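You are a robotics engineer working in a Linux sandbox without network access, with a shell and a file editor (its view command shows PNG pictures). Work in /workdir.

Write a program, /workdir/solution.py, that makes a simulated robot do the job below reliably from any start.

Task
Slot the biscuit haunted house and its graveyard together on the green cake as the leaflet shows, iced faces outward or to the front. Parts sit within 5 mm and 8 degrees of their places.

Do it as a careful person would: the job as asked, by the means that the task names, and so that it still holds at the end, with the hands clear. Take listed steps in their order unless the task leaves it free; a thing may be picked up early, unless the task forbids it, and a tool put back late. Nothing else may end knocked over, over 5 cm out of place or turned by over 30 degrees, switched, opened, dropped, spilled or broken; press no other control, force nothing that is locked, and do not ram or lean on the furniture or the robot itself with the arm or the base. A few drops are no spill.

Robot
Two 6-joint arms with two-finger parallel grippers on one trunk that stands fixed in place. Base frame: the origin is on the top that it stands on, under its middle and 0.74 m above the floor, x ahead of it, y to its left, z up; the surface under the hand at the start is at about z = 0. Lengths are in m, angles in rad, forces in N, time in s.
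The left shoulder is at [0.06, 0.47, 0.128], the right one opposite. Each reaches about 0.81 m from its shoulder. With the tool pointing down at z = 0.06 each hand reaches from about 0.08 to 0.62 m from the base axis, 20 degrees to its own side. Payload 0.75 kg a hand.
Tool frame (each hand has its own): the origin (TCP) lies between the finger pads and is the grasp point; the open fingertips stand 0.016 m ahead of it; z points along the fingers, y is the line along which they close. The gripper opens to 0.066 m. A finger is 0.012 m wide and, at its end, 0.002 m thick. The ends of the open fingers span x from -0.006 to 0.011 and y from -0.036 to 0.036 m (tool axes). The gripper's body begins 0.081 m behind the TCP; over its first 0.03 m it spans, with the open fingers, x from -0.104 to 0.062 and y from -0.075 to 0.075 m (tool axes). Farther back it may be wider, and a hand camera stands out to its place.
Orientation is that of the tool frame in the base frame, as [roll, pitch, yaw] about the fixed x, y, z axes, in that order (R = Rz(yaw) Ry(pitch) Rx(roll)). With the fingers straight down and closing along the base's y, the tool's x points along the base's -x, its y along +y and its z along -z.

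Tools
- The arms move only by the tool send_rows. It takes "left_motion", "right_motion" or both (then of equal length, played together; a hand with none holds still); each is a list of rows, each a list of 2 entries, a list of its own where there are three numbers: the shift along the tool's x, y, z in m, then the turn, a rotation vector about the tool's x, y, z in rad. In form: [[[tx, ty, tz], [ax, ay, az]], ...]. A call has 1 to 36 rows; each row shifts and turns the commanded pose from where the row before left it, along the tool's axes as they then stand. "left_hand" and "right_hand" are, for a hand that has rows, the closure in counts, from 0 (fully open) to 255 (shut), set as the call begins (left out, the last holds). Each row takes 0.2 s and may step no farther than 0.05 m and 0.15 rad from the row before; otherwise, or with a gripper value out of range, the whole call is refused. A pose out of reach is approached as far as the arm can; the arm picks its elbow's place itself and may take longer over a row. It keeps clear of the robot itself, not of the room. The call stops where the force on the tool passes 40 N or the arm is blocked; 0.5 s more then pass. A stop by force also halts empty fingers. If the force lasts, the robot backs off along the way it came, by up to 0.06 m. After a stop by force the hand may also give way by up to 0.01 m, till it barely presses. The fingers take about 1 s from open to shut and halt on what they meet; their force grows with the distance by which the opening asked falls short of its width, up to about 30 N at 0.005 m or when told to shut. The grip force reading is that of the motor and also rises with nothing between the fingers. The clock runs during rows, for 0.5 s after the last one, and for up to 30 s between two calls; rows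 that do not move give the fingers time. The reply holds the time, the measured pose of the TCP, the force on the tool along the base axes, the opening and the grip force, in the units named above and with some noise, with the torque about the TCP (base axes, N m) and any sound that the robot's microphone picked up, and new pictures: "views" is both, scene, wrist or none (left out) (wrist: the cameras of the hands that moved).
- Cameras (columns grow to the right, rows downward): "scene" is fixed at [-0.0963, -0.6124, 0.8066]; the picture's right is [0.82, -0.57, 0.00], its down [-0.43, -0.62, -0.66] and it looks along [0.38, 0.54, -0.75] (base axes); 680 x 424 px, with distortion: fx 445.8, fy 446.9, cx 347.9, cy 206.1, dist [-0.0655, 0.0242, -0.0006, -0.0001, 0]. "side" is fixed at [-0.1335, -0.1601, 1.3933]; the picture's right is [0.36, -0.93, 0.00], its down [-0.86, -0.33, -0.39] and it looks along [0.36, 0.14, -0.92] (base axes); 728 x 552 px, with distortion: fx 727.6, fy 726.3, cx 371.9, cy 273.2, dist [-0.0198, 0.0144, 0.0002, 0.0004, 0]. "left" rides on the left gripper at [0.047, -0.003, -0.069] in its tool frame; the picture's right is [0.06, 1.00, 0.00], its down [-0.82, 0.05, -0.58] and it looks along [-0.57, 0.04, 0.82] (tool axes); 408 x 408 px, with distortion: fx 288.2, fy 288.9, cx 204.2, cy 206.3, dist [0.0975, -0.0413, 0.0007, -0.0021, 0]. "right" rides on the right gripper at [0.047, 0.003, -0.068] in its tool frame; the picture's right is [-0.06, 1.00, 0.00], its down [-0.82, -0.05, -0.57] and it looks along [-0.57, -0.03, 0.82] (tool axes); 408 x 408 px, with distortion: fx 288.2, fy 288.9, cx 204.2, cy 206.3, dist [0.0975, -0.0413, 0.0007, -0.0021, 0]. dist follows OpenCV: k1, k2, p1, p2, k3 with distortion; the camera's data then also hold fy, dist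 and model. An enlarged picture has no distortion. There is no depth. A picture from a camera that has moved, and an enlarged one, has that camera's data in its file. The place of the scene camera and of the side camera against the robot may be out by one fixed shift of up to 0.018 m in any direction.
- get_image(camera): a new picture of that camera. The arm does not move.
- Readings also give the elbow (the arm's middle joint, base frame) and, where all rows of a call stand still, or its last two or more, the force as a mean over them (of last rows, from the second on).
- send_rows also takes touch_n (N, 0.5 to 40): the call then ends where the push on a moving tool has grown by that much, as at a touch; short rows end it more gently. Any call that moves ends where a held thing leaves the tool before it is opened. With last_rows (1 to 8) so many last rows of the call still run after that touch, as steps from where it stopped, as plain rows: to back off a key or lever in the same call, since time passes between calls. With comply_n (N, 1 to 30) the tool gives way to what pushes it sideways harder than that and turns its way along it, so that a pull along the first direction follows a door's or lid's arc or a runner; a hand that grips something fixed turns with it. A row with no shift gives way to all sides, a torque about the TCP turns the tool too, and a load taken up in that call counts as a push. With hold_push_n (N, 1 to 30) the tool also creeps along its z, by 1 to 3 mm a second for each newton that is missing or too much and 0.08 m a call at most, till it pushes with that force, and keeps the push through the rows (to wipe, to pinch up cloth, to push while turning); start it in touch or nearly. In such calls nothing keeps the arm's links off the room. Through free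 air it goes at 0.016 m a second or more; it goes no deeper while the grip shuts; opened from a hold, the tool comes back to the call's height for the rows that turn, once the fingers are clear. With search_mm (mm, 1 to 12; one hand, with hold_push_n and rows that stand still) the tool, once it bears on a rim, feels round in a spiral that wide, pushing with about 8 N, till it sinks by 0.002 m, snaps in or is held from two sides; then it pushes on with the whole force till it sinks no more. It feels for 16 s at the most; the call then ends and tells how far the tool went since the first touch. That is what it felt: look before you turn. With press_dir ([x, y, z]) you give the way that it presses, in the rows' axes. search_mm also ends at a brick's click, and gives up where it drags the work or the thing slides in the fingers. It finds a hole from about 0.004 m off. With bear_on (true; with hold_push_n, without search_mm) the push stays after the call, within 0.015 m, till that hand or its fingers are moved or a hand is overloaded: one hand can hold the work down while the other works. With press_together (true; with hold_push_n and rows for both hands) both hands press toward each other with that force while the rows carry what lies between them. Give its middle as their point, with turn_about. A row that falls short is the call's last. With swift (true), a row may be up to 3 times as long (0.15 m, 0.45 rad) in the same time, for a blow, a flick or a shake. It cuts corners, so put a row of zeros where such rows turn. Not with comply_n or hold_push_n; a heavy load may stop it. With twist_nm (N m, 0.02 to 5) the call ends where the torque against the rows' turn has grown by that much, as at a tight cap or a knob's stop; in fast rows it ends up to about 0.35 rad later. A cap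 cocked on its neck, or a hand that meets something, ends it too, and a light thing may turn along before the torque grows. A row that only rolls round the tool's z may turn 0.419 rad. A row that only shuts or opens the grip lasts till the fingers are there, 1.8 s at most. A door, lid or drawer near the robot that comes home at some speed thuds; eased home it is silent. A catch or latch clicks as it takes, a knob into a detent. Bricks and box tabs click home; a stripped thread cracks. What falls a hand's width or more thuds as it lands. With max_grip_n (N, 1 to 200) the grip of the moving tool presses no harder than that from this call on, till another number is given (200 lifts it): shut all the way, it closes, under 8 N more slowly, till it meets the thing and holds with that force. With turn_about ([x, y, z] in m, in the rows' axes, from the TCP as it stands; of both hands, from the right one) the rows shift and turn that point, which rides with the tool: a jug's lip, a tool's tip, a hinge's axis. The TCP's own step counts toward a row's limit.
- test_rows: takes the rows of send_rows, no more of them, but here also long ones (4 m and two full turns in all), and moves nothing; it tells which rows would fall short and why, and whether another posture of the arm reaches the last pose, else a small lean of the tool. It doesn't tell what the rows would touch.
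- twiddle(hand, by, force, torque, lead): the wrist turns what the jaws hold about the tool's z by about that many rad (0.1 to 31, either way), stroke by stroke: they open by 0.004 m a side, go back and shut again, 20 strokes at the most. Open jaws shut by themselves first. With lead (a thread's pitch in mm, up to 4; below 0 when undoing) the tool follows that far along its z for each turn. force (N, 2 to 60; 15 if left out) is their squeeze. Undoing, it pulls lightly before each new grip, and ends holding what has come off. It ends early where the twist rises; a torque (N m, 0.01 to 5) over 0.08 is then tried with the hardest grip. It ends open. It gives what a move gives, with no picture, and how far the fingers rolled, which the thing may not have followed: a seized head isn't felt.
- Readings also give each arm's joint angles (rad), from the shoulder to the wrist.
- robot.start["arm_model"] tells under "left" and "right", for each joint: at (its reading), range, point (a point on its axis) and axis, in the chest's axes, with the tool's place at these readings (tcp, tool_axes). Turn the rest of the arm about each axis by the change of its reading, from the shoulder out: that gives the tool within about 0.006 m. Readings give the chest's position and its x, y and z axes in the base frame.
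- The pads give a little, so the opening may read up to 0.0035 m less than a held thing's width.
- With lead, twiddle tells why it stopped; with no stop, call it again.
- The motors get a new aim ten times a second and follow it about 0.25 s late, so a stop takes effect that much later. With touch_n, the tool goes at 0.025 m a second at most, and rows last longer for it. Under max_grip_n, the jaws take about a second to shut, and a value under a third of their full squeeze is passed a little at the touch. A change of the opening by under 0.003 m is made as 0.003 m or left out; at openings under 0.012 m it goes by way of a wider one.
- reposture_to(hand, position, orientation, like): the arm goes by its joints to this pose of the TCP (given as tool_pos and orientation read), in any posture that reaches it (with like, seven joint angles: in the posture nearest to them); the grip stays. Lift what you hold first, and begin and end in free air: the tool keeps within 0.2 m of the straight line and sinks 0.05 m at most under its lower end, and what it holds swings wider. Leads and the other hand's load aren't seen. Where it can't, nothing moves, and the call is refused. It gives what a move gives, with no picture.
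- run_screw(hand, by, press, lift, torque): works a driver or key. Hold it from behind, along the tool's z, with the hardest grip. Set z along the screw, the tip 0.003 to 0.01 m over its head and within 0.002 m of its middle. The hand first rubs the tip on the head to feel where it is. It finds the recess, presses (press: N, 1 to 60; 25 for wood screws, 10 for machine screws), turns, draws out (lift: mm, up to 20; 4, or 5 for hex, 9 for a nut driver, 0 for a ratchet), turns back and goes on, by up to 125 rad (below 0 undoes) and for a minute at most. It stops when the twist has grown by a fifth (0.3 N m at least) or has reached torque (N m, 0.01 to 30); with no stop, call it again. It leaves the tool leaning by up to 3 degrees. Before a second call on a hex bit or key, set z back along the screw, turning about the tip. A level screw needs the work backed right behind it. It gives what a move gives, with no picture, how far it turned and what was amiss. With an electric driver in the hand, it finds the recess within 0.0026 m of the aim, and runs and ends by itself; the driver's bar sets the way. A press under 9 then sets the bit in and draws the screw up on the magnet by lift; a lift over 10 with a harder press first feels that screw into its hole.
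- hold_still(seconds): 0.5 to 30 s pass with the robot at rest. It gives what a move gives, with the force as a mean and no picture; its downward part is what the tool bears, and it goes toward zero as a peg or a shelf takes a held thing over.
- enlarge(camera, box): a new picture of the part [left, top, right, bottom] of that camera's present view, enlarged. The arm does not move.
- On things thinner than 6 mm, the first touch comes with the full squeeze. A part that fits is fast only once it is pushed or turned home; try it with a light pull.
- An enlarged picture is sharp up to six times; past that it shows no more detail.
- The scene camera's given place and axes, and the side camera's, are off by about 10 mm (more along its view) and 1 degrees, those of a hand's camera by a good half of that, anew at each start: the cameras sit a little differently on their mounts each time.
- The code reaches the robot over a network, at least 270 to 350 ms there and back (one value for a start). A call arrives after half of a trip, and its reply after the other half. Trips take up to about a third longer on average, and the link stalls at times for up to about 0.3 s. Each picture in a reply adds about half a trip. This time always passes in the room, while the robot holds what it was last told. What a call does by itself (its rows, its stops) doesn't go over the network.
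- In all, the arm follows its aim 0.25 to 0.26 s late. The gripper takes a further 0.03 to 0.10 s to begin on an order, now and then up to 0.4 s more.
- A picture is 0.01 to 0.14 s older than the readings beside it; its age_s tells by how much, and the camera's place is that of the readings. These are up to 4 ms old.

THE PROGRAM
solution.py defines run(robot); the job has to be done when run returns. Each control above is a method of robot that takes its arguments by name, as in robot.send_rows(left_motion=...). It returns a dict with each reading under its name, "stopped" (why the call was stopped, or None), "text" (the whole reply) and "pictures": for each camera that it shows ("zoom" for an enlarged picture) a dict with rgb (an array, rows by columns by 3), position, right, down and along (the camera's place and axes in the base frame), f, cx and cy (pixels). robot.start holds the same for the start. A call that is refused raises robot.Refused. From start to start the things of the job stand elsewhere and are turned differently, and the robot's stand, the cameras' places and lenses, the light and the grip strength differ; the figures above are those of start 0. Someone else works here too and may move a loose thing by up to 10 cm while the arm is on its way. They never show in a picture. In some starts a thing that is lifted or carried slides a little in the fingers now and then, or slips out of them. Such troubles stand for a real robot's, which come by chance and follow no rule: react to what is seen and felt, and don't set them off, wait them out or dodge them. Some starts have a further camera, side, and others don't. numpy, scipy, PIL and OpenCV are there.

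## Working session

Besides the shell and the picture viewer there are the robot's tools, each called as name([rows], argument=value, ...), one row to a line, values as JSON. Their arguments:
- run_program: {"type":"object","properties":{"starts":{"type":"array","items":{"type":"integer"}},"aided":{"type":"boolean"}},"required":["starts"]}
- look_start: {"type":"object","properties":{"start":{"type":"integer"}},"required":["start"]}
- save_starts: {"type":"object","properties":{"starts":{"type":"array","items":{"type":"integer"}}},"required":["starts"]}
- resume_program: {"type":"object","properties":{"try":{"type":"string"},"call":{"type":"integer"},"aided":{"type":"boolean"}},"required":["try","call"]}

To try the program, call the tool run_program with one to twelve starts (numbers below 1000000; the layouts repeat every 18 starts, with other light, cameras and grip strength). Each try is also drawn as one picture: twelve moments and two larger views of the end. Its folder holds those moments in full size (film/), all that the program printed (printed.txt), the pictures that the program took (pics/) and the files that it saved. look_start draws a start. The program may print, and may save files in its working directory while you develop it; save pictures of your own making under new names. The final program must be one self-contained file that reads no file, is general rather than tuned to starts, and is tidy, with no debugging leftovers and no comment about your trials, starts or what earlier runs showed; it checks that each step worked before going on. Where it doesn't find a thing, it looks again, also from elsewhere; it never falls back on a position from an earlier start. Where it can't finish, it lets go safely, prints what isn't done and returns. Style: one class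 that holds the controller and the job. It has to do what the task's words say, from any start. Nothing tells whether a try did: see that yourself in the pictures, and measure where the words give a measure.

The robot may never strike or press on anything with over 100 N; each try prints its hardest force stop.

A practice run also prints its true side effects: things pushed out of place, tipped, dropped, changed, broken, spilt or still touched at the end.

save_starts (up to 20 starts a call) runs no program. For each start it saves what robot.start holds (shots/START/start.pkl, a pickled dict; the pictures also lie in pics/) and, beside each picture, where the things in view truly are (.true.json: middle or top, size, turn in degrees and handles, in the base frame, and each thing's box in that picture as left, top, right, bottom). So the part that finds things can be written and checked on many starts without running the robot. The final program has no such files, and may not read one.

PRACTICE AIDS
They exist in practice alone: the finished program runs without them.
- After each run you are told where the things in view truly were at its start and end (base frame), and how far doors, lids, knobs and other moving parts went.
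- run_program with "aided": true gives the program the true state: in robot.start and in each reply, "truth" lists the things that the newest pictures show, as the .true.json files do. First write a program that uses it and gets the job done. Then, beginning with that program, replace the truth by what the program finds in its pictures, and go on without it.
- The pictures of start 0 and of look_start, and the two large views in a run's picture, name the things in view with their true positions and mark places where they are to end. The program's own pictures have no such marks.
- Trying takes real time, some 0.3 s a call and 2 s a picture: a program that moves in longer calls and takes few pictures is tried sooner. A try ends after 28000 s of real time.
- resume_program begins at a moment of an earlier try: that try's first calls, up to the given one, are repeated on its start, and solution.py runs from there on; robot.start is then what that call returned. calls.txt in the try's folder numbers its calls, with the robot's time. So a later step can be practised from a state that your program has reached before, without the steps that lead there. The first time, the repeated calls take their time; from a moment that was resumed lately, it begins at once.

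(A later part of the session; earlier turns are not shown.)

```bash
cd /workdir/dev; cat src/0_head.py src/a_math.py src/b_shapes.py
```

```text
"""Builds the biscuit haunted house and its graveyard on the green cake.

The hands' cameras and joints are calibrated on the cake. Each part is then found by its edges,
pinched lightly, handed to the other arm if need be, and lowered into its place while the free
hand's camera watches.
"""
import math
import re
from types import SimpleNamespace as Record

import cv2
import numpy as np
from scipy.optimize import linear_sum_assignment
from scipy.sparse.csgraph import dijkstra
from scipy.spatial.transform import Rotation

MM = 0.001
DEG = math.pi / 180


# ---------------------------------------------------------------- rigid motions
# A pose is a 4 x 4 matrix. Most functions here also take stacks of poses or angles.

X, Y, Z = np.eye(3)
HERE = np.eye(4)


def length(v):
    return np.linalg.norm(v, axis=-1)


def unit(v):
    return v / (length(v)[..., None] + 1e-12)


def about(axis, angle):
    x, y, z = axis
    K = np.array([[0, -z, y], [z, 0, -x], [-y, x, 0]])
    angle = np.asarray(angle)[..., None, None]
    return np.eye(3) + np.sin(angle) * K + (1 - np.cos(angle)) * (K @ K)


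def turn(vector):
    return cv2.Rodrigues(np.asarray(vector, float))[0]


def turn_vector(R):
    s = 0.5 * np.array([R[2, 1] - R[1, 2], R[0, 2] - R[2, 0], R[1, 0] - R[0, 1]])
    sine, cosine = np.linalg.norm(s), 0.5 * (np.trace(R) - 1)
    if cosine < -0.99:
        return Rotation.from_matrix(R).as_rotvec()
    return s * np.arctan2(sine, cosine) / sine if sine > 1e-12 else s


def pose(position=(0, 0, 0), R=np.eye(3)):
    position = np.asarray(position, float)
    T = np.zeros(np.broadcast_shapes(position.shape[:-1], R.shape[:-2]) + (4, 4))
    T[..., :3, :3], T[..., :3, 3], T[..., 3, 3] = R, position, 1
    return T


def spin(axis, angle):
    return pose(R=about(axis, angle))


def flat_pose(x, y, z, yaw):
    return pose((x, y, z), about(Z, yaw))


def yaw_of(T):
    return np.arctan2(T[..., 1, 0], T[..., 0, 0])


def invert(T):
    R = T[..., :3, :3].swapaxes(-1, -2)
    return pose(-(R @ T[..., :3, 3:])[..., 0], R)


def apply(T, points):
    points = np.asarray(points, float)
    origin = T[..., None, :3, 3] if T.ndim > 2 and points.ndim > 1 else T[..., :3, 3]
    return points @ T[..., :3, :3].swapaxes(-1, -2) + origin


def twist(x):
    """The pose that shifts by x[:3] and turns by the rotation vector x[3:]."""
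    return pose(x[:3], turn(x[3:6]))


def untwist(T):
    return np.r_[T[:3, 3], turn_vector(T[:3, :3])]


def carried(T):
    """Takes a small shift and turn from the frame T to the frame in which T is given."""
    R = T[:3, :3]
    return np.block([[R, np.cross(np.eye(3), T[:3, 3]) @ R], [np.zeros((3, 3)), R]])


def shifted(T, by):
    return pose(by) @ T


def turned_at(point, motion):
    """The same turn, made about another point."""
    return pose(point) @ motion @ pose(-np.asarray(point))


def blend(A, B, t):
    R = A[:3, :3] @ turn(t * turn_vector(A[:3, :3].T @ B[:3, :3]))
    return pose(A[:3, 3] + t * (B[:3, 3] - A[:3, 3]), R)


def apart(A, B, point=(0, 0, 0)):
    """Distance (at a point that rides with them) and angle between two poses."""
    return length(apply(A, point) - apply(B, point)), length(turn_vector(A[:3, :3].T @ B[:3, :3]))


def short_of(value, wanted, scale):
    """A cost that is nil from the wanted value up, and one at a scale's length below it."""
    return (np.maximum(wanted - value, 0) / scale) ** 2


# ---------------------------------------------------------------- the arm

UPPER_ARM = np.array([0.05955, 0.0, 0.3])
KINK = math.atan2(UPPER_ARM[0], UPPER_ARM[2])
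FOREARM, HAND = 0.3, 0.1998
JOINT_LOW = np.array([-2.2, -1.4, 0.45, -2.6, 0.2, -3.05])
JOINT_HIGH = np.array([2.2, 1.22, 3.10, 2.6, 2.199, 3.05])
JOINT_SETS = np.array([[(k >> bit) & 1 for bit in range(6)] for k in range(1, 64)], float)
JOINT_TRAVEL = np.array([0.45, 0.4, 0.3, 0.15, 0.15, 0.08])
NUDGE_NOISE = 1e-3 * np.array([0.4, 1.5, 1.0, 0.5, 0.5, 0.5])
ARM_SPREAD = np.array([0.02, 0.02, 0.02, 0.06, 0.06, 0.06] + [0.005] * 6 + [0.002] * 3 + [0.005] * 2)
VIEW_SPREAD = np.array([0.2 * MM] * 3 + [0.0006] * 3)


def frames(q):
    """The poses of the upper arm, the forearm and the tool, seen from the shoulder."""
    upper = about(Z, q[..., 0]) @ about(Y, q[..., 1])
    fore = upper @ about(Y, q[..., 2])
    hand = fore @ about(Z, q[..., 3]) @ about(Y, q[..., 4]) @ about(Z, q[..., 5])
    elbow = upper @ UPPER_ARM
    return (pose(R=upper @ about(Y, KINK)), pose(elbow, fore),
            pose(elbow + FOREARM * fore[..., 2] + HAND * hand[..., 2], hand))


def chain(q):
    """The tool's pose, a point on each joint's axis, and the axes."""
    _, fore, T = frames(q)
    elbow, wrist, level = fore[:3, 3], apply(fore, FOREARM * Z), fore[:3, 1]
    axes = np.array([Z, level, level, fore[:3, 2], fore[:3, :3] @ about(Z, q[3])[:, 1], T[:3, 2]])
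    return T, np.array([np.zeros(3), np.zeros(3), elbow, wrist, wrist, wrist]), axes


def joints_for(T):
    """Joint angles (elbow up) for a tool pose seen from the shoulder; stretched if too far."""
    x, y, z = np.moveaxis(T[..., :3, 3] - HAND * T[..., :3, 2], -1, 0)
    upper = length(UPPER_ARM)
    c = np.clip((x * x + y * y + z * z - upper ** 2 - FOREARM ** 2) / (2 * upper * FOREARM), -1, 1)
    waist, bend = np.arctan2(y, x), np.arccos(c)
    lean = np.arctan2(np.hypot(x, y), z) - np.arctan2(FOREARM * np.sin(bend), upper + FOREARM * c)
    R = about(Y, -lean - bend) @ about(Z, -waist) @ T[..., :3, :3]
    return np.stack([waist, lean - KINK, bend + KINK, np.arctan2(R[..., 1, 2], R[..., 0, 2]),
                     np.arccos(np.clip(R[..., 2, 2], -1, 1)), np.arctan2(R[..., 2, 1], -R[..., 2, 0])], -1)


def jacobian(q, point=(0, 0, 0)):
    """How a point that rides with the tool moves, and how the tool turns, with each joint."""
    T, points, axes = chain(q)
    return np.vstack([np.cross(axes, apply(T, point) - points).T, axes.T])


def spare_travel(q):
    """How far the joint that is nearest to its limit can still go."""
    return np.minimum(q - JOINT_LOW, JOINT_HIGH - q).min(axis=-1)


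def rows_through(joints):
    """The rows of tool motion that lead from the first of some joint angles through the others."""
    poses = frames(np.array(joints))[2]
    return [untwist(step).round(7).reshape(2, 3).tolist() for step in invert(poses[:-1]) @ poses[1:]]


def eased(count):
    """Shares of a way, in steps that begin and end gently."""
    t = np.arange(1, count + 1) / count
    return t - 0.8 * np.sin(2 * math.pi * t) / (2 * math.pi)


def give(q):
    """How far a joint's aim lies from its angle at rest (sag under the arm's weight), and by how
    much more when it just moves (friction), rad."""
    T, points, axes = chain(q)
    masses = ((0.8, 2, 0.65 * points[2]), (0.75, 3, 0.4 * points[2] + 0.6 * points[3]),
              (0.9, 6, points[3] + 0.1 * T[:3, 2] - 0.015 * T[:3, 0]))
    torque = np.zeros(6)
    for mass, carried_by, centre in masses:
        lever, a = centre - points[:carried_by], axes[:carried_by]
        torque[:carried_by] += 9.81 * mass * (a[:, 1] * lever[:, 0] - a[:, 0] * lever[:, 1])
    sag = np.array([0.0, -2.0, -0.7, -7.0, -12.0, -20.0]) * torque
    friction = np.array([3.0, 4.5 + 1.7 * abs(torque[1]), 4.5, 3.0, 4.0, 3.0])
    return 1e-3 * sag, 1e-3 * friction


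# ---------------------------------------------------------------- shapes
# A shape is an outline in its own x-y plane, given a thickness along its z. A solid is a pair of
# a shape and its pose. What moves is also stood in for by balls: rows of centre and radius.

def rectangle(x0, x1, y0, y1, radius=0.0):
    """An anticlockwise outline, with round corners if a radius is given."""
    if not radius:
        return np.array([(x0, y0), (x1, y0), (x1, y1), (x0, y1)], float)
    centres = rectangle(x0 + radius, x1 - radius, y0 + radius, y1 - radius)
    angles = (np.arange(4)[:, None] + 2 + np.linspace(0, 1, 6)) * math.pi / 2
    return (centres[:, None] + radius * np.stack([np.cos(angles), np.sin(angles)], -1)).reshape(-1, 2)


def circle(x, y, radius, corners=16):
    angles = np.arange(corners) * 2 * math.pi / corners
    return np.c_[x + radius * np.cos(angles), y + radius * np.sin(angles)]


def mirrored(half):
    """The whole outline from its right half, which runs upward."""
    half = np.array(half, float)
    return np.vstack([half, half[half[:, 0] != 0][::-1] * (-1, 1)])


def along(outline, spacing):
    """Points spread along the sides of an outline, and the direction of each."""
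    points, ways = [], []
    for a, b in zip(outline, np.roll(outline, -1, axis=0)):
        count = max(1, round(length(b - a) / spacing))
        points += [a + (b - a) * (k + 0.5) / count for k in range(count)]
        ways += [unit(b - a)] * count
    return np.array(points), np.array(ways)


def rim(outline, z, slopes, spacing=4.0, crease=1.0, contour=1.0):
    """Edge samples round an outline (mm) at the height z. Each row holds the point, the edge's
    direction, the normals of the two faces that meet there (slopes: degrees from z outward),
    and how plainly the edge shows as a crease between them and as a contour."""
    points, ways = along(outline, spacing)
    one = np.ones(len(points))
    outward = np.c_[ways[:, 1], -ways[:, 0], 0 * one]
    normals = [math.cos(a * DEG) * Z + math.sin(a * DEG) * outward for a in slopes]
    return np.c_[points * MM, z * MM * one, ways, 0 * one, *normals, crease * one, contour * one]


def prism(outline, low, high, edges=None):
    """A shape from an outline and its reach along z, all in mm."""
    cell = max(0.5, np.ptp(outline, axis=0).max() / 400)
    corner = outline.min(axis=0) - 60
    size = np.ceil((outline.max(axis=0) + 60 - corner) / cell).astype(int)
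    solid = np.zeros(size[::-1], np.uint8)
    cv2.fillPoly(solid, [np.round((outline - corner) / cell * 16).astype(np.int32)], 1, shift=4)
    outside = cv2.distanceTransform(1 - solid, cv2.DIST_L2, cv2.DIST_MASK_PRECISE)
    inside = cv2.distanceTransform(solid, cv2.DIST_L2, cv2.DIST_MASK_PRECISE)
    box = np.array([[*outline.min(axis=0), low], [*outline.max(axis=0), high]]) * MM
    return Record(outline=outline * MM, box=box, middle=box.mean(axis=0), edges=edges, round=False,
                  field=(outside - np.maximum(inside - 1, 0)) * cell * MM, corner=corner * MM, cell=cell * MM)


def block(x0, x1, y0, y1, z0, z1):
    return prism(rectangle(x0, x1, y0, y1), z0, z1)


def balls_of(shape, size, extra=0.0):
    """Balls of about this size (mm) that fill a block, each grown by the extra."""
    counts = np.maximum(np.round((shape.box[1] - shape.box[0]) / (size * MM)), 1).astype(int)
    cell = (shape.box[1] - shape.box[0]) / counts
    centres = shape.box[0] + (np.indices(counts).reshape(3, -1).T + 0.5) * cell
    return np.c_[centres, np.full(len(centres), 0.36 * length(cell) + extra * MM)]


def moved_balls(T, balls):
    centres = apply(T, balls[:, :3])
    return np.concatenate([centres, np.broadcast_to(balls[:, 3:], centres.shape[:-1] + (1,))], -1)


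def from_outline(shape, points):
    """Signed distance of points from the outline, in the shape's x-y plane or, if the shape is
    round, in the plane through its y axis."""
    rows, columns = shape.field.shape
    x = np.hypot(points[..., 0], points[..., 2]) if shape.round else points[..., 0]
    u, v = (x - shape.corner[0]) / shape.cell, (points[..., 1] - shape.corner[1]) / shape.cell
    column, row = np.clip(u, 0, columns - 1), np.clip(v, 0, rows - 1)
    near = shape.field[(row + 0.5).astype(int), (column + 0.5).astype(int)]
    return near + np.hypot(u - column, v - row) * shape.cell


def room_of(balls, solids, enough=0.04):
    """For each set in a stack of balls, its least distance from the solids, up to enough."""
    least = np.full(len(balls), enough)
    if not len(balls):
        return least
    reach = balls[..., 3].max() + enough
    low, high = balls[..., :3].min(axis=(0, 1)), balls[..., :3].max(axis=(0, 1))
    flat = balls.reshape(-1, 4)
    for shape, T in solids:
        middle, half = apply(T, shape.middle), abs(T[:3, :3]) @ (shape.box[1] - shape.middle) + reach
        if np.any(middle - half > high) or np.any(middle + half < low):
            continue
        near = np.flatnonzero(abs(flat[:, 0] - middle[0]) < half[0])
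        for k in (2, 1):
            near = near[abs(flat[near, k] - middle[k]) < half[k]]
        local = (flat[near, :3] - T[:3, 3]) @ T[:3, :3]
        side = from_outline(shape, local)
        deep = np.maximum(shape.box[0, 2] - local[:, 2], local[:, 2] - shape.box[1, 2])
        gap = np.where((side > 0) & (deep > 0), np.hypot(side, deep), np.maximum(side, deep))
        np.minimum.at(least, near // balls.shape[1], gap - flat[near, 3])
    return least


def hidden(solids, eye, points, grow=0.0):
    """Which points lie behind one of the solids, seen from the eye (or each from its own)."""
    result = np.zeros(len(points), bool)
    for shape, T in solids:
        start = (points - T[:3, 3]) @ T[:3, :3]
        ray = (eye - points) @ T[:3, :3] + 1e-12
        a, b = (shape.box[0] - grow - start) / ray, (shape.box[1] + grow - start) / ray
        enter = np.maximum(np.minimum(a, b).max(axis=1), 0)
        leave = np.minimum(np.maximum(a, b).min(axis=1), 1)
        hit = np.flatnonzero((leave > enter) & ~result)
        if len(hit):
            t = enter[hit, None] + (leave - enter)[hit, None] * np.linspace(0, 1, 14)
            inside = from_outline(shape, start[hit, None] + t[..., None] * ray[hit, None])
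            result[hit] = inside.min(axis=1) < grow
    return result
```

```bash
cd /workdir/dev; cat src/d_kit.py src/e_hand.py
```

```text
# ---------------------------------------------------------------- the kit (mm)
# The cake's frame lies on its top, in the middle of the house: x to the back, y to the left.
# A rack's lies on the table, under its gable. A part's lies at its foot: y up, z out of the icing.

CAKE_TOP = 21.5 * MM
CAKE_MIDDLE = np.array([-40, -45, 0]) * MM
SLOTS = [(50, 0, 7.6, 60.6), (-50, 0, 7.6, 60.6), (0, 48, 50.6, 7.6), (0, -48, 50.6, 7.6),
         (12, -145, 7.6, 36.6), (-70, -107, 7.6, 24.6), (-70, -167, 7.6, 24.6), (-122, -140, 7.6, 24.6),
         (-92, 55, 7.6, 24.6), (-134, 63, 7.6, 44.6), (-134, -63, 7.6, 44.6)]
PEG_HOLE = (-94, -50)
UPRIGHT = pose(R=np.array([-Y, Z, -X]).T)


def cake_shape():
    """The cake. Its outline, slots and hole are chamfered; a path of low stones lies on it."""
    edges = []
    for z, back, slopes, crease in ((-1.5, 0, (45, 90), 1.0), (0, 1.5, (0, 45), 0.0)):
        edges.append(rim(rectangle(back - 150, 70 - back, back - 200, 110 - back, 12 - back), z, slopes, 12, 0.3 * crease))
        edges.append(rim(circle(*PEG_HOLE, 4.5 + back, 10)[::-1], z, slopes, crease=crease))
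        for x, y, deep, wide in SLOTS:
            a, b = deep / 2 + back, wide / 2 + back
            edges.append(rim(rectangle(x - a, x + a, y - b, y + b)[::-1], z, slopes, crease=crease))
    for k in range(4):
        for radius, z, slopes in ((7.3, 1, (0, 50)), (8.2, 0, (180, 50))):
            edges.append(rim(circle(-68 - 22 * k, 3 if k % 2 else -3, radius, 12), z, slopes, crease=0))
    return prism(rectangle(-150, 70, -200, 110, 12), -CAKE_TOP / MM, 0, np.vstack(edges))


def rack_shape():
    outline = rectangle(-242, 22, -120, 120, 9)
    return prism(outline, 0, 22, rim(outline, 22, (0, 90), 12, crease=0.2, contour=0.6))


def biscuit(half):
    """A biscuit's shape, with its balls, its area and its centre of mass."""
    outline = mirrored(half)
    shape = prism(outline, -3.5, 3.5, np.vstack([rim(outline, 3.2, (0, 90), 2.5, crease=0.2),
                                                 rim(outline, -3.2, (180, 90), 2.5, crease=0.2)]))
    points = np.vstack([outline, along(outline, 14)[0]]) * MM
    shape.balls = np.c_[points, np.zeros(len(points)), np.full(len(points), 3.5 * MM)]
    shape.marks = shape.balls[:, :3]
    moments = cv2.moments(outline.astype(np.float32))
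    shape.area, shape.centre = moments["m00"] * MM ** 2, moments["m01"] / moments["m00"] * MM * Y
    return shape


def pumpkin():
    """A ribbed body with a peg and a stem. Its fixed edges are the rings at their ends."""
    body = [(15.5 * math.cos(a), 28 + 12 * math.sin(a)) for a in np.arange(-75, 76, 15) * DEG]
    shape = biscuit([(3, 0), (4, 1), *body, (2.3, 40), (1.9, 45)])
    shape.box[:, 2], shape.round, shape.centre = (-22 * MM, 22 * MM), True, 28 * MM * Y
    rings = np.vstack([rim(circle(0, 0, radius, 10), height, slopes, crease=crease) for radius, height, slopes, crease in
                       ((3.2, 0, (180, 135), 0.2), (4, 1, (135, 90), 0), (4, 16.4, (90, 170), 1),
                        (2.3, 39.8, (90, 0), 1), (1.9, 45, (0, 90), 0.2))])
    shape.edges = np.c_[(rings[:, :12].reshape(-1, 3) @ about(X, 90 * DEG)).reshape(-1, 12), rings[:, 12:]]
    shape.stalks = np.array([(4, y) for y in np.arange(2, 16, 1.5)] + [(2.2, 41), (2.1, 42.5), (2, 44)]) * MM
    shape.radii = np.array([15.5, 12, 15.5]) * MM
    shape.balls = np.array([(0, 4, 0, 5), (0, 12, 0, 5), (0, 28, 0, 16), (0, 43, 0, 2)]) * MM
    shape.marks = np.array([(x, y, z) for radius, y in ((4, 0), (4, 4), (4, 8), (4, 12), (16, 28))
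                            for x, z in circle(0, 0, radius + 1, 6)] + [(0, 46, 0)]) * MM
    return shape


CAKE, RACK = cake_shape(), rack_shape()
GABLE = biscuit([(30, 0), (30, 16), (55, 16), (55, 64), (59.5, 66.2), (76.5, 80.3), (73, 84.3), (68.6, 83.4),
                 (61.8, 77.3), (5.4, 144.5), (4, 142.5), (4, 129.5)])
BRANCHES = np.array([(25, 0), (14, 30), (27, 42), (42, 44), (40, 53), (26, 54), (32, 74), (23, 76), (14, 57), (12, 86)])
SHAPES = {
    "plain gable": GABLE,
    "house front": GABLE,
    "side wall": biscuit([(25, 0), (25, 16), (45.5, 16), (45.5, 82)]),
    "bat": biscuit([(44, 0), (46, 2), (46, 10), (54.6, 10), (54.6, 2), (56, 0), (64, 0), (64, 34), (52, 40),
                    (66, 56), (36.5, 68), (22.5, 54), (10.5, 52), (9, 70), (4, 62)]),
    "roof": biscuit([(43, 0), (45.3, 3), (45.3, 8), (55, 8), (55, 3), (57.2, 0), (68, 0), (68, 93)]),
    "split tree": biscuit([(18, 0), (18, 16), *(BRANCHES + (0, 16)), (6.2, 102), (4.2, 98.5), (4.1, 51.8)]),
    "pointed tree": biscuit([(4.1, 36), (4.2, 2.8), (6.1, 0), *BRANCHES, (0, 98)]),
    "gravestone": biscuit([(12, 0), (12, 16), (16, 16), (16, 42), (14, 50), (8, 56), (0, 58)]),
    "ghost": biscuit([(12, 0), (12, 16), (18, 16), (14, 36), (22, 46), (13, 50), (12, 62), (6, 68), (0, 70)]),
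    "fence": biscuit([(22, 0), (22, 16), (31, 16), (31, 42), (24.8, 51), (18.5, 42), (18.5, 33), (6.2, 33),
                      (6.2, 42), (0, 51)]),
    "pumpkin": pumpkin(),
}
SEATS = {
    "left": [("house front", 0, 0), ("split tree", -75, 60), ("pointed tree", -75, -60),
             ("side wall", -150, 62), ("side wall", -150, -62), ("gravestone", -220, 96.4),
             ("gravestone", -220, 34.4), ("gravestone", -220, -27.6), ("ghost", -220, -91.6)],
    "right": [("plain gable", 0, 0), ("roof", -55, 0), ("roof", -110, 0), ("bat", -165, 0),
              ("fence", -220, 85), ("fence", -220, -8)],
}


def standing(x, y, z=-16, yaw=0, lean=0):
    """The pose of a part with its foot here; at no yaw its icing faces the front."""
    return flat_pose(x * MM, y * MM, z * MM, yaw * DEG) @ UPRIGHT @ spin(X, -lean * DEG)


def place(kind, poses, clear=55, mouth=16, skew=0, steeper=0, on=()):
    """Where a part goes: equally good poses, the lifts (mm) at which it is clear of all and at
    which it begins to engage, the yaw with which it comes down, how much steeper than it will
    lie it is set on its notches, and the kinds that carry it."""
    return Record(kind=kind, poses=poses, clear=clear * MM, mouth=mouth * MM, skew=skew * DEG, on=on,
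                  release=pose(1.3 * MM * Z * bool(steeper)) @ turned_at(np.array([0, 8, 3.5]) * MM, spin(X, steeper * DEG)))


GABLES = ("plain gable", "house front")
LEAFLET = [
    place("plain gable", [standing(50, 0)], clear=45),
    place("house front", [standing(-50, 0)], clear=45),
    place("side wall", [standing(0, 48, yaw=-90)], clear=115, skew=32),
    place("side wall", [standing(0, -48, yaw=90)], clear=115, skew=32),
    place("bat", [standing(0, 0, 103.5, yaw) for yaw in (90, -90)], mouth=25, on=GABLES),
    place("roof", [standing(0, 69.6, 57.4, -90, 40)], clear=40, mouth=10, steeper=30, on=GABLES),
    place("roof", [standing(0, -69.6, 57.4, 90, 40)], clear=40, mouth=10, steeper=30, on=GABLES),
    place("split tree", [standing(12, -145)]),
    place("pointed tree", [standing(12, -145, 0, yaw) for yaw in (90, -90)], 110, 86, on=("split tree",)),
    place("gravestone", [standing(-70, -107)]),
    place("gravestone", [standing(-70, -167)]),
    place("gravestone", [standing(-122, -140)]),
    place("pumpkin", [standing(*PEG_HOLE, yaw=yaw) for yaw in range(0, 360, 20)], clear=75),
    place("ghost", [standing(-92, 55)]),
    place("fence", [standing(-134, 63)]),
    place("fence", [standing(-134, -63)]),
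]

# What the arms keep away from, in the cake's frame: the table, the walls of its corner, the
# leaning leaflet and the other things on the right.
ROOM = [(block(-600, 400, -1200, 600, -150, -21.5), HERE), (block(-800, 400, 520, 700, -50, 900), HERE),
        (block(320, 500, -1200, 600, -50, 900), HERE),
        (prism(np.array([(98, -22), (320, -22), (320, 255), (262, 255)]), -215, 310), spin(X, 90 * DEG)),
        (block(30, 110, -660, -570, -22, 165), HERE), (block(-78, 0, -690, -612, -22, 110), HERE),
        (block(-170, 400, -1200, -685, -22, 110), HERE)]
RACK_ZONES = {"left": block(-250, 180, 150, 460, -22, 135), "right": block(-270, 200, -560, -220, -22, 135)}


# ---------------------------------------------------------------- the robot's own shape (mm)

PINCH = np.array([4.5, 0, 14]) * MM
WIDE_OPEN = 66 * MM
RUN_UP, PINCH_STROKE = 10.6 * MM, 4.2 * MM
GENTLE_GRIP, SURE_GRIP = 4, 1.6
SWING_LIMIT = 1.2e-4
HANDOVER_COST = 5
HAND_BLOCKS = [block(-22, 23, -76, 76, -101, -70), block(22, 65, -12, 12, -93, -70),
               block(-112, -39, -28, 28, -140, -92), block(-39, 33, -32, 32, -230, -84)]
FINGER_BLOCKS = [block(-2, 11, 0, 4, 12, 17.5), block(-4, 13, 0, 8, 3, 12), block(-9, 15, 1, 13, -8, 3),
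                 block(-15, 19, 2, 20, -26, -8), block(-26, 28, 2, 26, -72, -26)]
UPPER_BLOCKS = [block(-22, 22, -25, 25, 0, 315), block(-10, 90, -35, 35, 270, 330)]
FOREARM_BLOCKS = [block(-22, 22, -25, 25, 0, 150), block(-32, 32, -36, 36, 150, 310)]
PEDESTAL = [(prism(rectangle(-102, 102, -94, 94, 66), -128, -45), HERE)]
TURRET = [(block(-30, 30, -50, 50, -45, 15), HERE)]
POLE = [(prism(circle(5, 0, 55), 0, 75), HERE), (block(-25, 25, -25, 25, 0, 700), pose(0.02 * X) @ spin(Y, -0.32)),
        (block(-190, -50, -70, 70, 590, 740), HERE)]
MIRROR = np.diag([1.0, -1.0, 1.0, 1.0])

HAND_BALLS = np.vstack([balls_of(b, size, 5) for b, size in zip(HAND_BLOCKS, (27, 23, 26, 36))])
JUTTING_BALLS = np.vstack([balls_of(b, 27) for b in HAND_BLOCKS[:3]])
FINGER_BALLS = np.vstack([balls_of(b, size) for b, size in zip(FINGER_BLOCKS, (4.5, 8, 12, 17, 23))])
UPPER_BALLS = np.vstack([balls_of(b, size, 2) for b, size in zip(UPPER_BLOCKS, (45, 33))])[3:]
FOREARM_BALLS = np.vstack([balls_of(b, size, 3) for b, size in zip(FOREARM_BLOCKS, (45, 55))])


def finger_poses(gap):
    return [side @ pose(gap / 2 * Y) for side in (HERE, MIRROR)]


def finger_solids(T, gap):
    return [(b, T @ F) for b in FINGER_BLOCKS for F in finger_poses(gap)]


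def hand_solids(T, gap):
    return [(b, T) for b in HAND_BLOCKS] + finger_solids(T, gap)


def hand_balls(gap):
    return np.vstack([HAND_BALLS] + [moved_balls(F, FINGER_BALLS) for F in finger_poses(gap)])


def random_grips(shape, random):
    """Tool poses, in a part's frame, that pinch its faces from all sides, and the cost of each."""
    count = 1500 if shape.round else 24000
    widest = 1.3 * SWING_LIMIT / shape.area
    points = random.uniform(*np.clip(shape.box, (-widest, 0, 0), (widest, 1, 0)), (count, 3))
    base = spin(X, 90 * DEG) @ spin(Z, math.pi * random.integers(0, 2, count)) @ pose(-PINCH)
    grips = spin(Z, random.uniform(-math.pi, math.pi, count)) @ base
    if shape.round:
        return pose(shape.centre) @ spin(Y, random.uniform(0, 2 * math.pi, count)) @ grips @ pose(3 * MM * Z), np.zeros(count)
    grips = pose(points) @ grips
    pad = apply(grips, PINCH + np.array([(0, 0, 0), (-6, 0, 2), (6, 0, 2)]) * MM)
    depth = -from_outline(shape, pad)
    keep = (depth[:, 0] > 3.5 * MM) & (depth.min(axis=1) > 0)
    grips, depth = grips[keep][:12000], depth[keep][:12000]
    keep = room_of(moved_balls(grips, HAND_BALLS), [(shape, HERE)], 5 * MM) > 2 * MM
    cost = short_of(depth, np.array([12, 9, 9]) * MM, 4 * MM).mean(axis=1) + (way_out(shape, grips) / 0.08) ** 2
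    return grips[keep], cost[keep]


def way_out(shape, grips):
    """How far the tool has to draw back till its fingers are clear of the part."""
    local = apply(invert(grips), shape.balls[:, :3])
    deep = np.where(abs(local[..., 0]) < 35 * MM, shape.balls[:, 3] - local[..., 2], 0)
    return deep.max(axis=-1) + 32 * MM


def drawn_back(T, distance):
    return T @ pose(-np.multiply.outer(distance, Z))


def squared(grip):
    """The nearest grip in which the fingers lie flat on a biscuit's faces."""
    y, z = Z * np.sign(grip[2, 1]), unit(grip[:3, 2] * (1, 1, 0))
    return pose(apply(grip, PINCH) * (1, 1, 0), np.array([np.cross(y, z), y, z]).T) @ pose(-PINCH)


def lever(shape, T, grips):
    """The way from the pinch to the centre of mass, for a part at this pose."""
    return (T[..., :3, :3] @ (shape.centre - apply(grips, PINCH))[..., None])[..., 0]


def swing(shape, T, grips):
    """How hard a part's weight turns it between the fingers; at one, a light pinch still holds."""
    torque = np.cross(lever(shape, T, grips), Z) * shape.area
    return abs((torque * (T @ grips)[..., :3, 1]).sum(axis=-1)) / SWING_LIMIT


def leverage(shape, T, grips):
    """The cost of a part's weight twisting it in the fingers."""
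    arm, turning = lever(shape, T, grips), swing(shape, T, grips)
    cost = turning ** 2 + short_of(1.1, turning, 0.1) + (length(arm[..., :2]) / 0.05) ** 2
    return np.where(turning < 1.8, cost + short_of(-arm[..., 2], 0.01, 0.03), np.inf)
```

```bash
cd /workdir/dev; cat src/m_motion.py
```

```text
class Builder:
    """Controls both arms and builds the house. A step that fails raises RuntimeError."""

    def __init__(self, robot):
        self.robot = robot
        self.random = np.random.default_rng(0)
        self.arms = self.left, self.right = [self.new_arm(name) for name in ("left", "right")]
        self.cake, self.scene, self.sightings = None, None, []
        self.racks = {}
        self.parts = [Record(kind=kind, shape=SHAPES[kind], rack=side, seat=standing(x, y, 6), pose=None, place=None)
                      for side, seats in SEATS.items() for kind, x, y in seats]
        self.parts.append(Record(kind="pumpkin", shape=SHAPES["pumpkin"], rack=None, pose=None, place=None))

    # ------------------------------------------------------------ arms: state

    def new_arm(self, name):
        """An arm's state. Its errors are the joints' offsets, the camera's and the base's;
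        its grip is the tool's pose in the frame of the part that it holds, its load. Barred are
        the postures that the robot has declined."""
        start = self.robot.start
        shoulder = np.add(start["chest position"], start["arm_model"][name]["point"][1])
        side = np.sign(shoulder[1])
        arm = Record(name=name, side=side, shoulder=shoulder, errors=np.zeros(17), load=None, grip=None,
                     way_back=None, barred=[],
                     signs=np.array([-side, 1, 1, -side, 1, -side]), lens=make_view(start["pictures"][name]))
        self.read(arm, start)
        arm.aim = arm.joints + give(arm.joints)[0]
        arm.mount = invert(shifted(chain(arm.joints)[0], shoulder)) @ arm.lens.pose
        return arm

    def read(self, arm, reply):
        """Takes the joint angles from a reply, sharpened by the finer reading of the tool."""
        q = np.delete(reply[arm.name + "_joint angles"], 2) * arm.signs
        T = shifted(chain(q)[0], arm.shoulder)
        R = Rotation.from_euler("xyz", reply[arm.name + "_orientation"]).as_matrix()
        miss = np.r_[reply[arm.name + "_tool_pos"] - T[:3, 3], turn_vector(R @ T[:3, :3].T)]
        J, weight = jacobian(q), np.repeat([50.0, 0.4], 3)
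        arm.joints = q + np.linalg.solve(J.T @ (weight[:, None] * J) + np.eye(6), J.T @ (weight * miss))
        arm.gap, arm.squeeze = reply[arm.name + "_finger_gap"], reply[arm.name + "_grasp_force"]

    def other(self, arm):
        return self.right if arm is self.left else self.left

    def base(self, arm):
        return pose(arm.shoulder) @ twist(np.r_[arm.errors[12:], 0])

    def frames(self, arm, q):
        """Where the upper arm, the forearm and the tool truly are at these joint readings."""
        return [self.base(arm) @ F for F in frames(q + arm.errors[:6])]

    def tool(self, arm, q=None):
        return self.frames(arm, arm.joints if q is None else q)[2]

    def mount(self, arm):
        return arm.mount @ twist(arm.errors[6:12])

    def joints(self, arm, T):
        """The joint readings at which the tool is truly at this pose."""
        return joints_for(invert(self.base(arm)) @ T) - arm.errors[:6]

    def holder(self, part):
        return next((arm for arm in self.arms if arm.load is part), None)

    def where(self, part):
        arm = self.holder(part)
        return self.tool(arm) @ invert(arm.grip) if arm else part.pose

    # ------------------------------------------------------------ arms: moving

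    def holds(self, arm):
        return arm.squeeze > 0.4

    def rehearse(self, arm, aims):
        """Asks the robot whether it can go through these joint angles, before anything moves."""
        aims = aims[::-1][::1 + len(aims) // 36][::-1]
        reply = self.robot.test_rows(**{arm.name + "_motion": rows_through([arm.aim] + aims)})
        short = re.search(r"fall short: row (\d+)", reply["text"])
        if short:
            self.note("barred", arm.name, aims[int(short[1]) - 1], reply["text"][:200])
            arm.barred.append(aims[int(short[1]) - 1])
            raise RuntimeError(f"the {arm.name} arm cannot reach there")

    def send(self, arm, aims, alarms=15, **options):
        """Sends rows that lead the arm's aim through these joint angles. A light pinch can be
        taken for a lost one; the rows then go on, as long as the fingers still feel their load."""
        steps = [arm.aim]
        for aim in aims:
            far, turned = apart(frames(steps[-1])[2], frames(aim)[2])
            count = 2 + int(max(far / 0.046, turned / 0.138, abs(aim - steps[-1]).max() / 0.16))
            steps += list(np.linspace(steps[-1], aim, count)[1:])
        rows = rows_through(steps)
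        for first in range(0, len(rows), 36):
            try:
                reply = self.robot.send_rows(**{arm.name + "_motion": rows[first:first + 36]}, **options)
            except self.robot.Refused as refusal:
                raise RuntimeError(f"the {arm.name} arm refused: {refusal}") from refusal
            for each in self.arms:
                self.read(each, reply)
            stop = reply["stopped"] or ("out of reach" if "out of reach" in reply["text"] else "")
            arm.aim = arm.joints if reply["stopped"] else steps[min(first + 36, len(rows))]
            self.note("stop", arm.name, stop[:60], [(each.gap * 1e3, each.squeeze) for each in self.arms]) if stop else 0
            if any(each.load and not self.holds(each) for each in self.arms):
                raise RuntimeError("it has slipped out of the fingers")
            row = re.search(r"row (\d+).*left the tool", stop)
            if row and alarms:
                return self.send(arm, steps[first + int(row[1]):] + steps[-1:], alarms - 1)
            if stop:
                raise RuntimeError(f"the {arm.name} arm stopped: {stop}")

    def follow(self, arm, path, **options):
        """Moves through joint angles, leading each joint by its sag and friction, then lets the
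        aim rest where the joints hold still. What is missed corrects the reckoned aim."""
        aims, way, before = [], np.zeros(6), arm.joints
        for q in path:
            sag, friction = give(q)
            way = np.where(abs(q - before) > 1e-5, np.sign(q - before), way)
            aims.append(q + sag + way * friction)
            before = q
        if len(path) > 4:
            self.rehearse(arm, aims)
        self.send(arm, aims + [aims[-1]] * 2 + [path[-1] + sag], **options)
        arm.aim = arm.aim - 0.6 * (path[-1] - arm.joints)

    def slide(self, arm, *goals, step=0.015):
        """Moves the tool in straight lines through some poses."""
        path, start = [], self.tool(arm)
        for goal in goals:
            far, turned = apart(start, goal)
            count = 1 + int(1.8 * max(far / step, turned / (6 * step)))
            path += [self.joints(arm, blend(start, goal, t)) for t in eased(count)]
            start = goal
        if abs(np.diff([arm.joints] + path, axis=0)).max() > 0.5:
            raise RuntimeError(f"the {arm.name} arm cannot go straight there")
        needed = abs(path - arm.joints).max(axis=0) > 0.0015
        self.follow(arm, np.where(needed, path, arm.joints))

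    def settle(self, arm, goal, frame, within, tries=8):
        """Nudges the fewest joints, again and again, till a frame that rides with the tool is at
        its goal within so many mm along, and mrad about, its axes."""
        scale = np.array(within) * MM
        for attempt in range(tries + 1):
            F = self.tool(arm) @ frame
            miss = untwist(invert(F) @ goal @ frame) / scale
            if abs(miss).max() < 1 + 0.1 * attempt or attempt == tries:
                self.note("settled", arm.name, attempt, miss * within)
                return
            J = np.kron(np.eye(2), F[:3, :3].T) @ jacobian(arm.joints + arm.errors[:6], frame[:3, 3]) / scale[:, None]
            A = J * JOINT_SETS[:, None]
            nudges = np.linalg.solve(A.swapaxes(1, 2) @ A + 400 * np.eye(6), (miss @ A)[..., None])[..., 0]
            risk = JOINT_SETS @ (((J * NUDGE_NOISE) ** 2).sum(axis=0) + 1e-3)
            self.follow(arm, [arm.joints + nudges[np.argmin(length(miss - nudges @ J.T) ** 2 + risk)]])

    def ask_fingers(self, arm, gap, force=200):
        self.send(arm, [arm.aim], max_grip_n=force, **{arm.name + "_hand": int(round(255 * (1 - gap / WIDE_OPEN)))})

    def set_fingers(self, arm, gap):
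        if abs(gap - arm.gap) > 3 * MM:
            self.ask_fingers(arm, gap)

    # ------------------------------------------------------------ arms: keeping clear

    def things(self, *without):
        """The solids of the job that no hand holds."""
        solids = [(CAKE, self.cake)] + [(RACK, T) for T in self.racks.values()]
        return solids + [(part.shape, part.pose) for part in self.parts if part.pose is not None
                         and not self.holder(part) and not any(part is other for other in without)]

    def surroundings(self, *without):
        """All that stands still. Till a rack is found, its whole side is kept clear of."""
        solids = self.things(*without) + [(shape, self.scene @ T) for shape, T in ROOM] + POLE
        return solids + [(RACK_ZONES[side], self.scene) for side in SEATS if side not in self.racks]

    def body(self, arm, q=None, gap=None):
        """The solids of an arm, now or at these joint readings."""
        upper, fore, tool = self.frames(arm, arm.joints if q is None else q)
        return ([(b, upper) for b in UPPER_BLOCKS] + [(b, fore) for b in FOREARM_BLOCKS]
                + hand_solids(tool, arm.gap if gap is None else gap))

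    def loaded_body(self, arm):
        return self.body(arm) + ([(arm.load.shape, self.where(arm.load))] if arm.load else [])

    def base_room(self, arm, q, balls):
        """How far the hand is from the arm's base, which the robot guards by the joints' readings.
        Round a posture that it has declined, the room counts as smaller."""
        postures = np.vstack([q] + arm.barred)
        hand = moved_balls(frames(postures)[2], balls)
        turret = moved_balls(spin(Z, -postures[:, 0]) @ frames(postures)[2], balls)
        room, declined = np.split(np.minimum(room_of(hand, PEDESTAL), room_of(turret, TURRET)), [len(q)])
        likeness = np.exp(-(length((q[:, None] - postures[len(q):]) * JOINT_TRAVEL) / 0.04) ** 2)
        return room - (likeness * (declined + 6 * MM)).max(axis=1, initial=0)

    def room(self, arm, q, solids, gap=None):
        """For a stack of joint readings, how far the arm is from the solids and from itself.
        Without a gap, the hand is as it is now, with its load."""
        upper, fore, tool = self.frames(arm, q)
        balls = hand_balls(arm.gap if gap is None else gap)
        if gap is None and arm.load:
            balls = np.vstack([balls, moved_balls(invert(arm.grip), arm.load.shape.balls)])
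        links = np.hstack([moved_balls(upper, UPPER_BALLS), moved_balls(fore, FOREARM_BALLS)])
        return np.min([
            room_of(moved_balls(tool, balls), solids, 0.02), room_of(links, solids, 0.02),
            room_of(moved_balls(invert(upper) @ tool, balls), [(b, HERE) for b in UPPER_BLOCKS], 0.02),
            room_of(moved_balls(invert(fore) @ tool, JUTTING_BALLS), [(FOREARM_BLOCKS[1], HERE)], 0.02) + 5 * MM,
            0.45 * self.base_room(arm, q, balls) + 4 * MM], axis=0)

    def strain(self, arm, stages, cost, gap, solids, least=2 * MM):
        """Adds to the costs of some choices what the postures and the tight spots of their tool
        poses cost, stage by stage; infinite where one is out of reach or too near something."""
        cost, q = np.array(cost, float), np.zeros((len(stages), len(cost), 6))
        spare, room = np.full((2, len(cost)), 1.0)
        left = np.flatnonzero(np.isfinite(cost))
        for k, poses in enumerate(stages):
            q[k, left] = self.joints(arm, poses[left])
            spare[left] = np.minimum(spare[left], spare_travel(q[k, left]))
            left = left[(spare[left] > 0.03 * (least > 0)) & (abs(q[k, left] - q[0, left]).max(axis=1) < 1.2)]
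        for k in range(len(stages)):
            room[left] = np.minimum(room[left], self.room(arm, q[k, left], solids, gap))
            left = left[room[left] > least]
        total = np.full(len(cost), np.inf)
        total[left] = (cost + short_of(spare, 0.4, 0.25) + short_of(room, least + 7 * MM, 3 * MM))[left]
        return total

    def route(self, arm, goal, margin, steady):
        """Corners of a free way to some joint angles, or None. Next to its ends the way may be
        as tight as they are. On a steady way the load does not swing."""
        solids = self.surroundings() + self.loaded_body(self.other(arm))
        nodes = np.array([arm.joints, goal])
        tight = self.room(arm, nodes, solids) - 1.5 * MM
        steady = steady and arm.load is not None and arm.load.shape.area > 0.003

        def turning(q):
            return swing(arm.load.shape, self.tool(arm, q) @ invert(arm.grip), arm.grip)

        def free(q):
            away = length((q[:, None] - nodes[:2]) * JOINT_TRAVEL)
            clear = self.room(arm, q, solids) > np.minimum((tight + 0.12 * away).min(axis=1), margin)
            return clear & (turning(q) < max(turning(nodes[:2]).max(), 1) + 0.3) if steady else clear

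        known = {}
        for spread in (0, 0.03, 0.06, 0.1, 0.15, 0.2):
            if spread:
                share = np.clip(self.random.uniform(-0.3, 1.3, (250, 1)), 0, 1)
                q = arm.joints + share * (goal - arm.joints) + self.random.normal(0, 2 * spread, (250, 6)) * (0, 0, 0, 1, 1, 1)
                tools = shifted(self.tool(arm, q), self.random.normal(spread * Z, 0.7 * spread, (250, 3)))
                if steady:
                    T = tools @ invert(arm.grip)
                    tools = pose(T[:, :3, 3], about(Z, yaw_of(T) + 90 * DEG)) @ UPRIGHT @ arm.grip
                q = self.joints(arm, tools)
                q = q[spare_travel(q) > 0.05]
                nodes = np.vstack([nodes, q[free(q)][:16]])
            ways = length((nodes[:, None] - nodes) * JOINT_TRAVEL)
            while True:
                costs = ways + 0.03
                for pair, is_free in known.items():
                    costs[pair] *= is_free
                totals, before = dijkstra(costs, indices=0, return_predecessors=True)
                if not np.isfinite(totals[1]):
                    break
                corners = [1]
                while corners[0]:
                    corners.insert(0, before[corners[0]])
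                for a, b in zip(corners, corners[1:]):
                    if (a, b) not in known:
                        known[a, b] = free(np.linspace(nodes[a], nodes[b], 3 + int(ways[a, b] / 0.008))).all()
                    if not known[a, b]:
                        break
                else:
                    return nodes[corners]
        return None

    def travel(self, arm, goal, make_room=True):
        """Moves to joint angles by a free way; the other arm makes room if it has to."""
        other = self.other(arm)
        crowded = make_room and self.room(arm, goal[None], self.loaded_body(other))[0] < 12 * MM
        corners = None if crowded else self.route(arm, goal, 14 * MM, True)
        if corners is None and make_room:
            self.park(other)
            corners = self.route(arm, goal, 14 * MM, True)
        if corners is None:
            corners = self.route(arm, goal, 6 * MM, False)
        if corners is None:
            raise RuntimeError(f"the {arm.name} arm has no free way")
        self.note("travel", arm.name, (self.tool(arm, corners[1:])[:, :3, 3] * 1e3).round().astype(int).tolist())
        path = []
        for start, end in zip(corners, corners[1:]):
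            count = 2 + int(1.8 * max(length((end - start) * JOINT_TRAVEL) / 0.04, abs(end - start).max() / 0.14))
            path += [start + (end - start) * t for t in eased(count)]
        self.follow(arm, path)

    def park(self, arm):
        """Takes the arm to its own side, clear of the work."""
        height = 0.33 if arm.load else 0.26
        T = pose((0.35, arm.side * 0.36, height), about(Y, 165 * DEG))
        if apart(T, self.tool(arm))[0] > 0.02:
            self.travel(arm, self.joints(arm, T), make_room=False)
```

```bash
cd /workdir/dev; cat src/p_job.py
```

```text
    # ------------------------------------------------------------ planning

    def opening(self, part, leaving=False):
        """How wide the fingers stand when they go in on a part, or when they leave it. Next to an
        arm's base there is only room for a narrow opening."""
        if part.shape.round:
            return 44 * MM
        cramped = part.rack and min(length((part.pose[:3, 3] - arm.shoulder)[:2]) for arm in self.arms) < 0.15
        return 14 * MM if leaving else 12.5 * MM if cramped else 22 * MM

    def goals(self, place):
        """The poses that a place stands for, moved along with the parts that carry it."""
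        carriers = [part for part in self.parts if part.kind in place.on]
        goals = [self.cake @ T for T in place.poses]
        if not carriers:
            return goals
        seat = place.poses[0][2, 3] * Y + 0.03 * Y
        meant = np.array([apply(self.cake @ part.place.poses[0], seat) for part in carriers])
        found = np.array([apply(part.pose, seat) for part in carriers])
        yaw = 0.0
        if len(carriers) == 2:
            yaw = np.cross(unit(meant[1] - meant[0]), unit(found[1] - found[0]))[2]
        motion = pose((found - meant).mean(axis=0)) @ turned_at(meant.mean(axis=0), spin(Z, yaw))
        return [motion @ T for T in goals]

    def above(self, arm, place, goal, lift):
        """A part's pose on its way down; it is skewed toward the arm till shortly before it engages."""
        skew = -arm.side * place.skew * (lift > place.mouth + 6 * MM)
        return shifted(turned_at(goal[:3, 3], spin(Z, skew)) @ goal @ place.release, lift * Z)

    def taking_cost(self, arm, part, grips, cost):
        T, out = part.pose @ grips, way_out(part.shape, grips)
        stages = [T, drawn_back(T, out), drawn_back(T, out / 2), shifted(T, 0.05 * Z)]
        return self.strain(arm, stages, cost + leverage(part.shape, part.pose, grips), self.opening(part),
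                           self.surroundings(part))

    def putting_cost(self, arm, part, place, goal, grips, cost, least=2 * MM):
        T, out = goal @ place.release @ grips, way_out(part.shape, grips)
        stages = [T, drawn_back(T, out), drawn_back(T, out / 2)]
        stages += [self.above(arm, place, goal, lift) @ grips for lift in np.linspace(place.clear, place.mouth + 8 * MM, 3)]
        return self.strain(arm, stages, cost + leverage(part.shape, goal @ place.release, grips), self.opening(part, True),
                           self.surroundings(part), least)

    def plan_handover(self, part, giver, first, first_cost, second, second_cost):
        """The best grips for both hands, and a pose of the part at which both can hold it."""
        taker, gap, best = self.other(giver), max(self.opening(part), 22 * MM), Record(cost=np.inf)
        a, b = [self.random.permutation(np.argsort(cost)[:min(1500, np.isfinite(cost).sum())])[:250]
                for cost in (first_cost, second_cost)]
        a, b = [index.ravel() for index in np.meshgrid(a, b)]
        cosine = (first[a, :3, 2] * second[b, :3, 2]).sum(axis=1)
        cost = first_cost[a] + second_cost[b] + short_of(cosine, -0.5, 0.5)
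        order = np.argsort(np.where(cosine < 0.4, cost, np.inf))[:min(6000, (cosine < 0.4).sum())]
        a, b, cost = a[order], b[order], cost[order]
        room = room_of(moved_balls(invert(first[a]) @ second[b], hand_balls(gap)), hand_solids(HERE, gap), 0.015)
        cost = np.where(room > 4 * MM, cost + short_of(room, 12 * MM, 5 * MM), np.inf)
        solids, count = self.surroundings(part), 300
        for k in np.argsort(cost)[:min(12, np.isfinite(cost).sum())]:
            if cost[k] > best.cost:
                break
            A, B = first[a[k]], second[b[k]]
            down = unit(A[:3, 2] + B[:3, 2])
            across = unit(A[:3, 2] - B[:3, 2]) * -giver.side
            level = pose(R=np.array([np.cross(across, -down), across, -down])) @ pose(-part.shape.centre)
            yaw, roll = self.random.uniform(-1, 1, (2, count)) * [[1.2], [0.7]]
            T = pose(self.random.uniform((0.16, -0.15, 0.1), (0.38, 0.15, 0.3), (count, 3))) @ spin(Z, yaw) @ spin(X, roll) @ level
            total = cost[k] + (leverage(part.shape, T, A) + leverage(part.shape, T, B)) / 2 + 3 * T[:, 2, 3]
            total[room_of(moved_balls(T, part.shape.balls), solids) < 0.03] = np.inf
            for arm, G in ((giver, A), (taker, B)):
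                total = self.strain(arm, [T @ G, drawn_back(T @ G, way_out(part.shape, G))], total, gap, solids, 12 * MM)
            for n in np.argsort(total)[:4]:
                body = self.body(giver, self.joints(giver, T[n] @ A), gap)
                if total[n] < best.cost and self.room(taker, self.joints(taker, T[n] @ B)[None], body, gap)[0] > 4 * MM:
                    best = Record(cost=total[n], arm=giver, grip=A, meeting=T[n], second=B)
        best.cost += HANDOVER_COST
        return best

    def plan(self, part, place):
        """The cheapest way to take a part to a place: an arm and its grip, and either the goal, or
        a meeting with the other hand and that hand's grip. The other hand puts it in its place, or
        else holds it for the first to take anew."""
        grips, quality = random_grips(part.shape, self.random)
        holder = self.holder(part)
        if holder:
            firsts = [(holder, holder.grip[None], np.zeros(1))]
        else:
            firsts = [(arm, grips, self.taking_cost(arm, part, grips, quality)) for arm in self.arms]
        firsts = [first for first in firsts if np.isfinite(first[2]).any()]
        best, goals = Record(cost=np.inf, meeting=None), self.goals(place)
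        for arm, first, cost in firsts:
            for k, goal in enumerate(goals):
                total = self.putting_cost(arm, part, place, goal, first, cost, -1.5 * MM if holder else 2 * MM)
                if total.min() < best.cost:
                    best = Record(cost=total.min(), arm=arm, grip=first[total.argmin()], meeting=None, goal=k)
        for arm, first, cost in firsts:
            if best.cost > cost.min() + HANDOVER_COST + 2:
                last = np.min([self.putting_cost(self.other(arm), part, place, goal, grips, quality) for goal in goals], axis=0)
                best = min(best, self.plan_handover(part, arm, first, cost, grips, last), key=lambda plan: plan.cost)
        for arm, first, cost in firsts:
            if not np.isfinite(best.cost):
                last = np.min([self.putting_cost(arm, part, place, goal, grips, quality) for goal in goals], axis=0)
                cosine = grips[:, :3, 2] @ grips[last.argmin(), :3, 2]
                relay = np.where(cosine < 0.1, quality + short_of(-cosine, 0.3, 0.3) + last.min() + HANDOVER_COST, np.inf)
                best = self.plan_handover(part, arm, first, cost, grips, relay)
        return best

    def best_plan(self, part, place):
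        """Plans are drawn at random, so a dear one is drawn again a few times."""
        best = self.plan(part, place)
        for enough in (4, 7, 12, 20):
            if best.cost > enough:
                best = min(best, self.plan(part, place), key=lambda plan: plan.cost)
        return best
```

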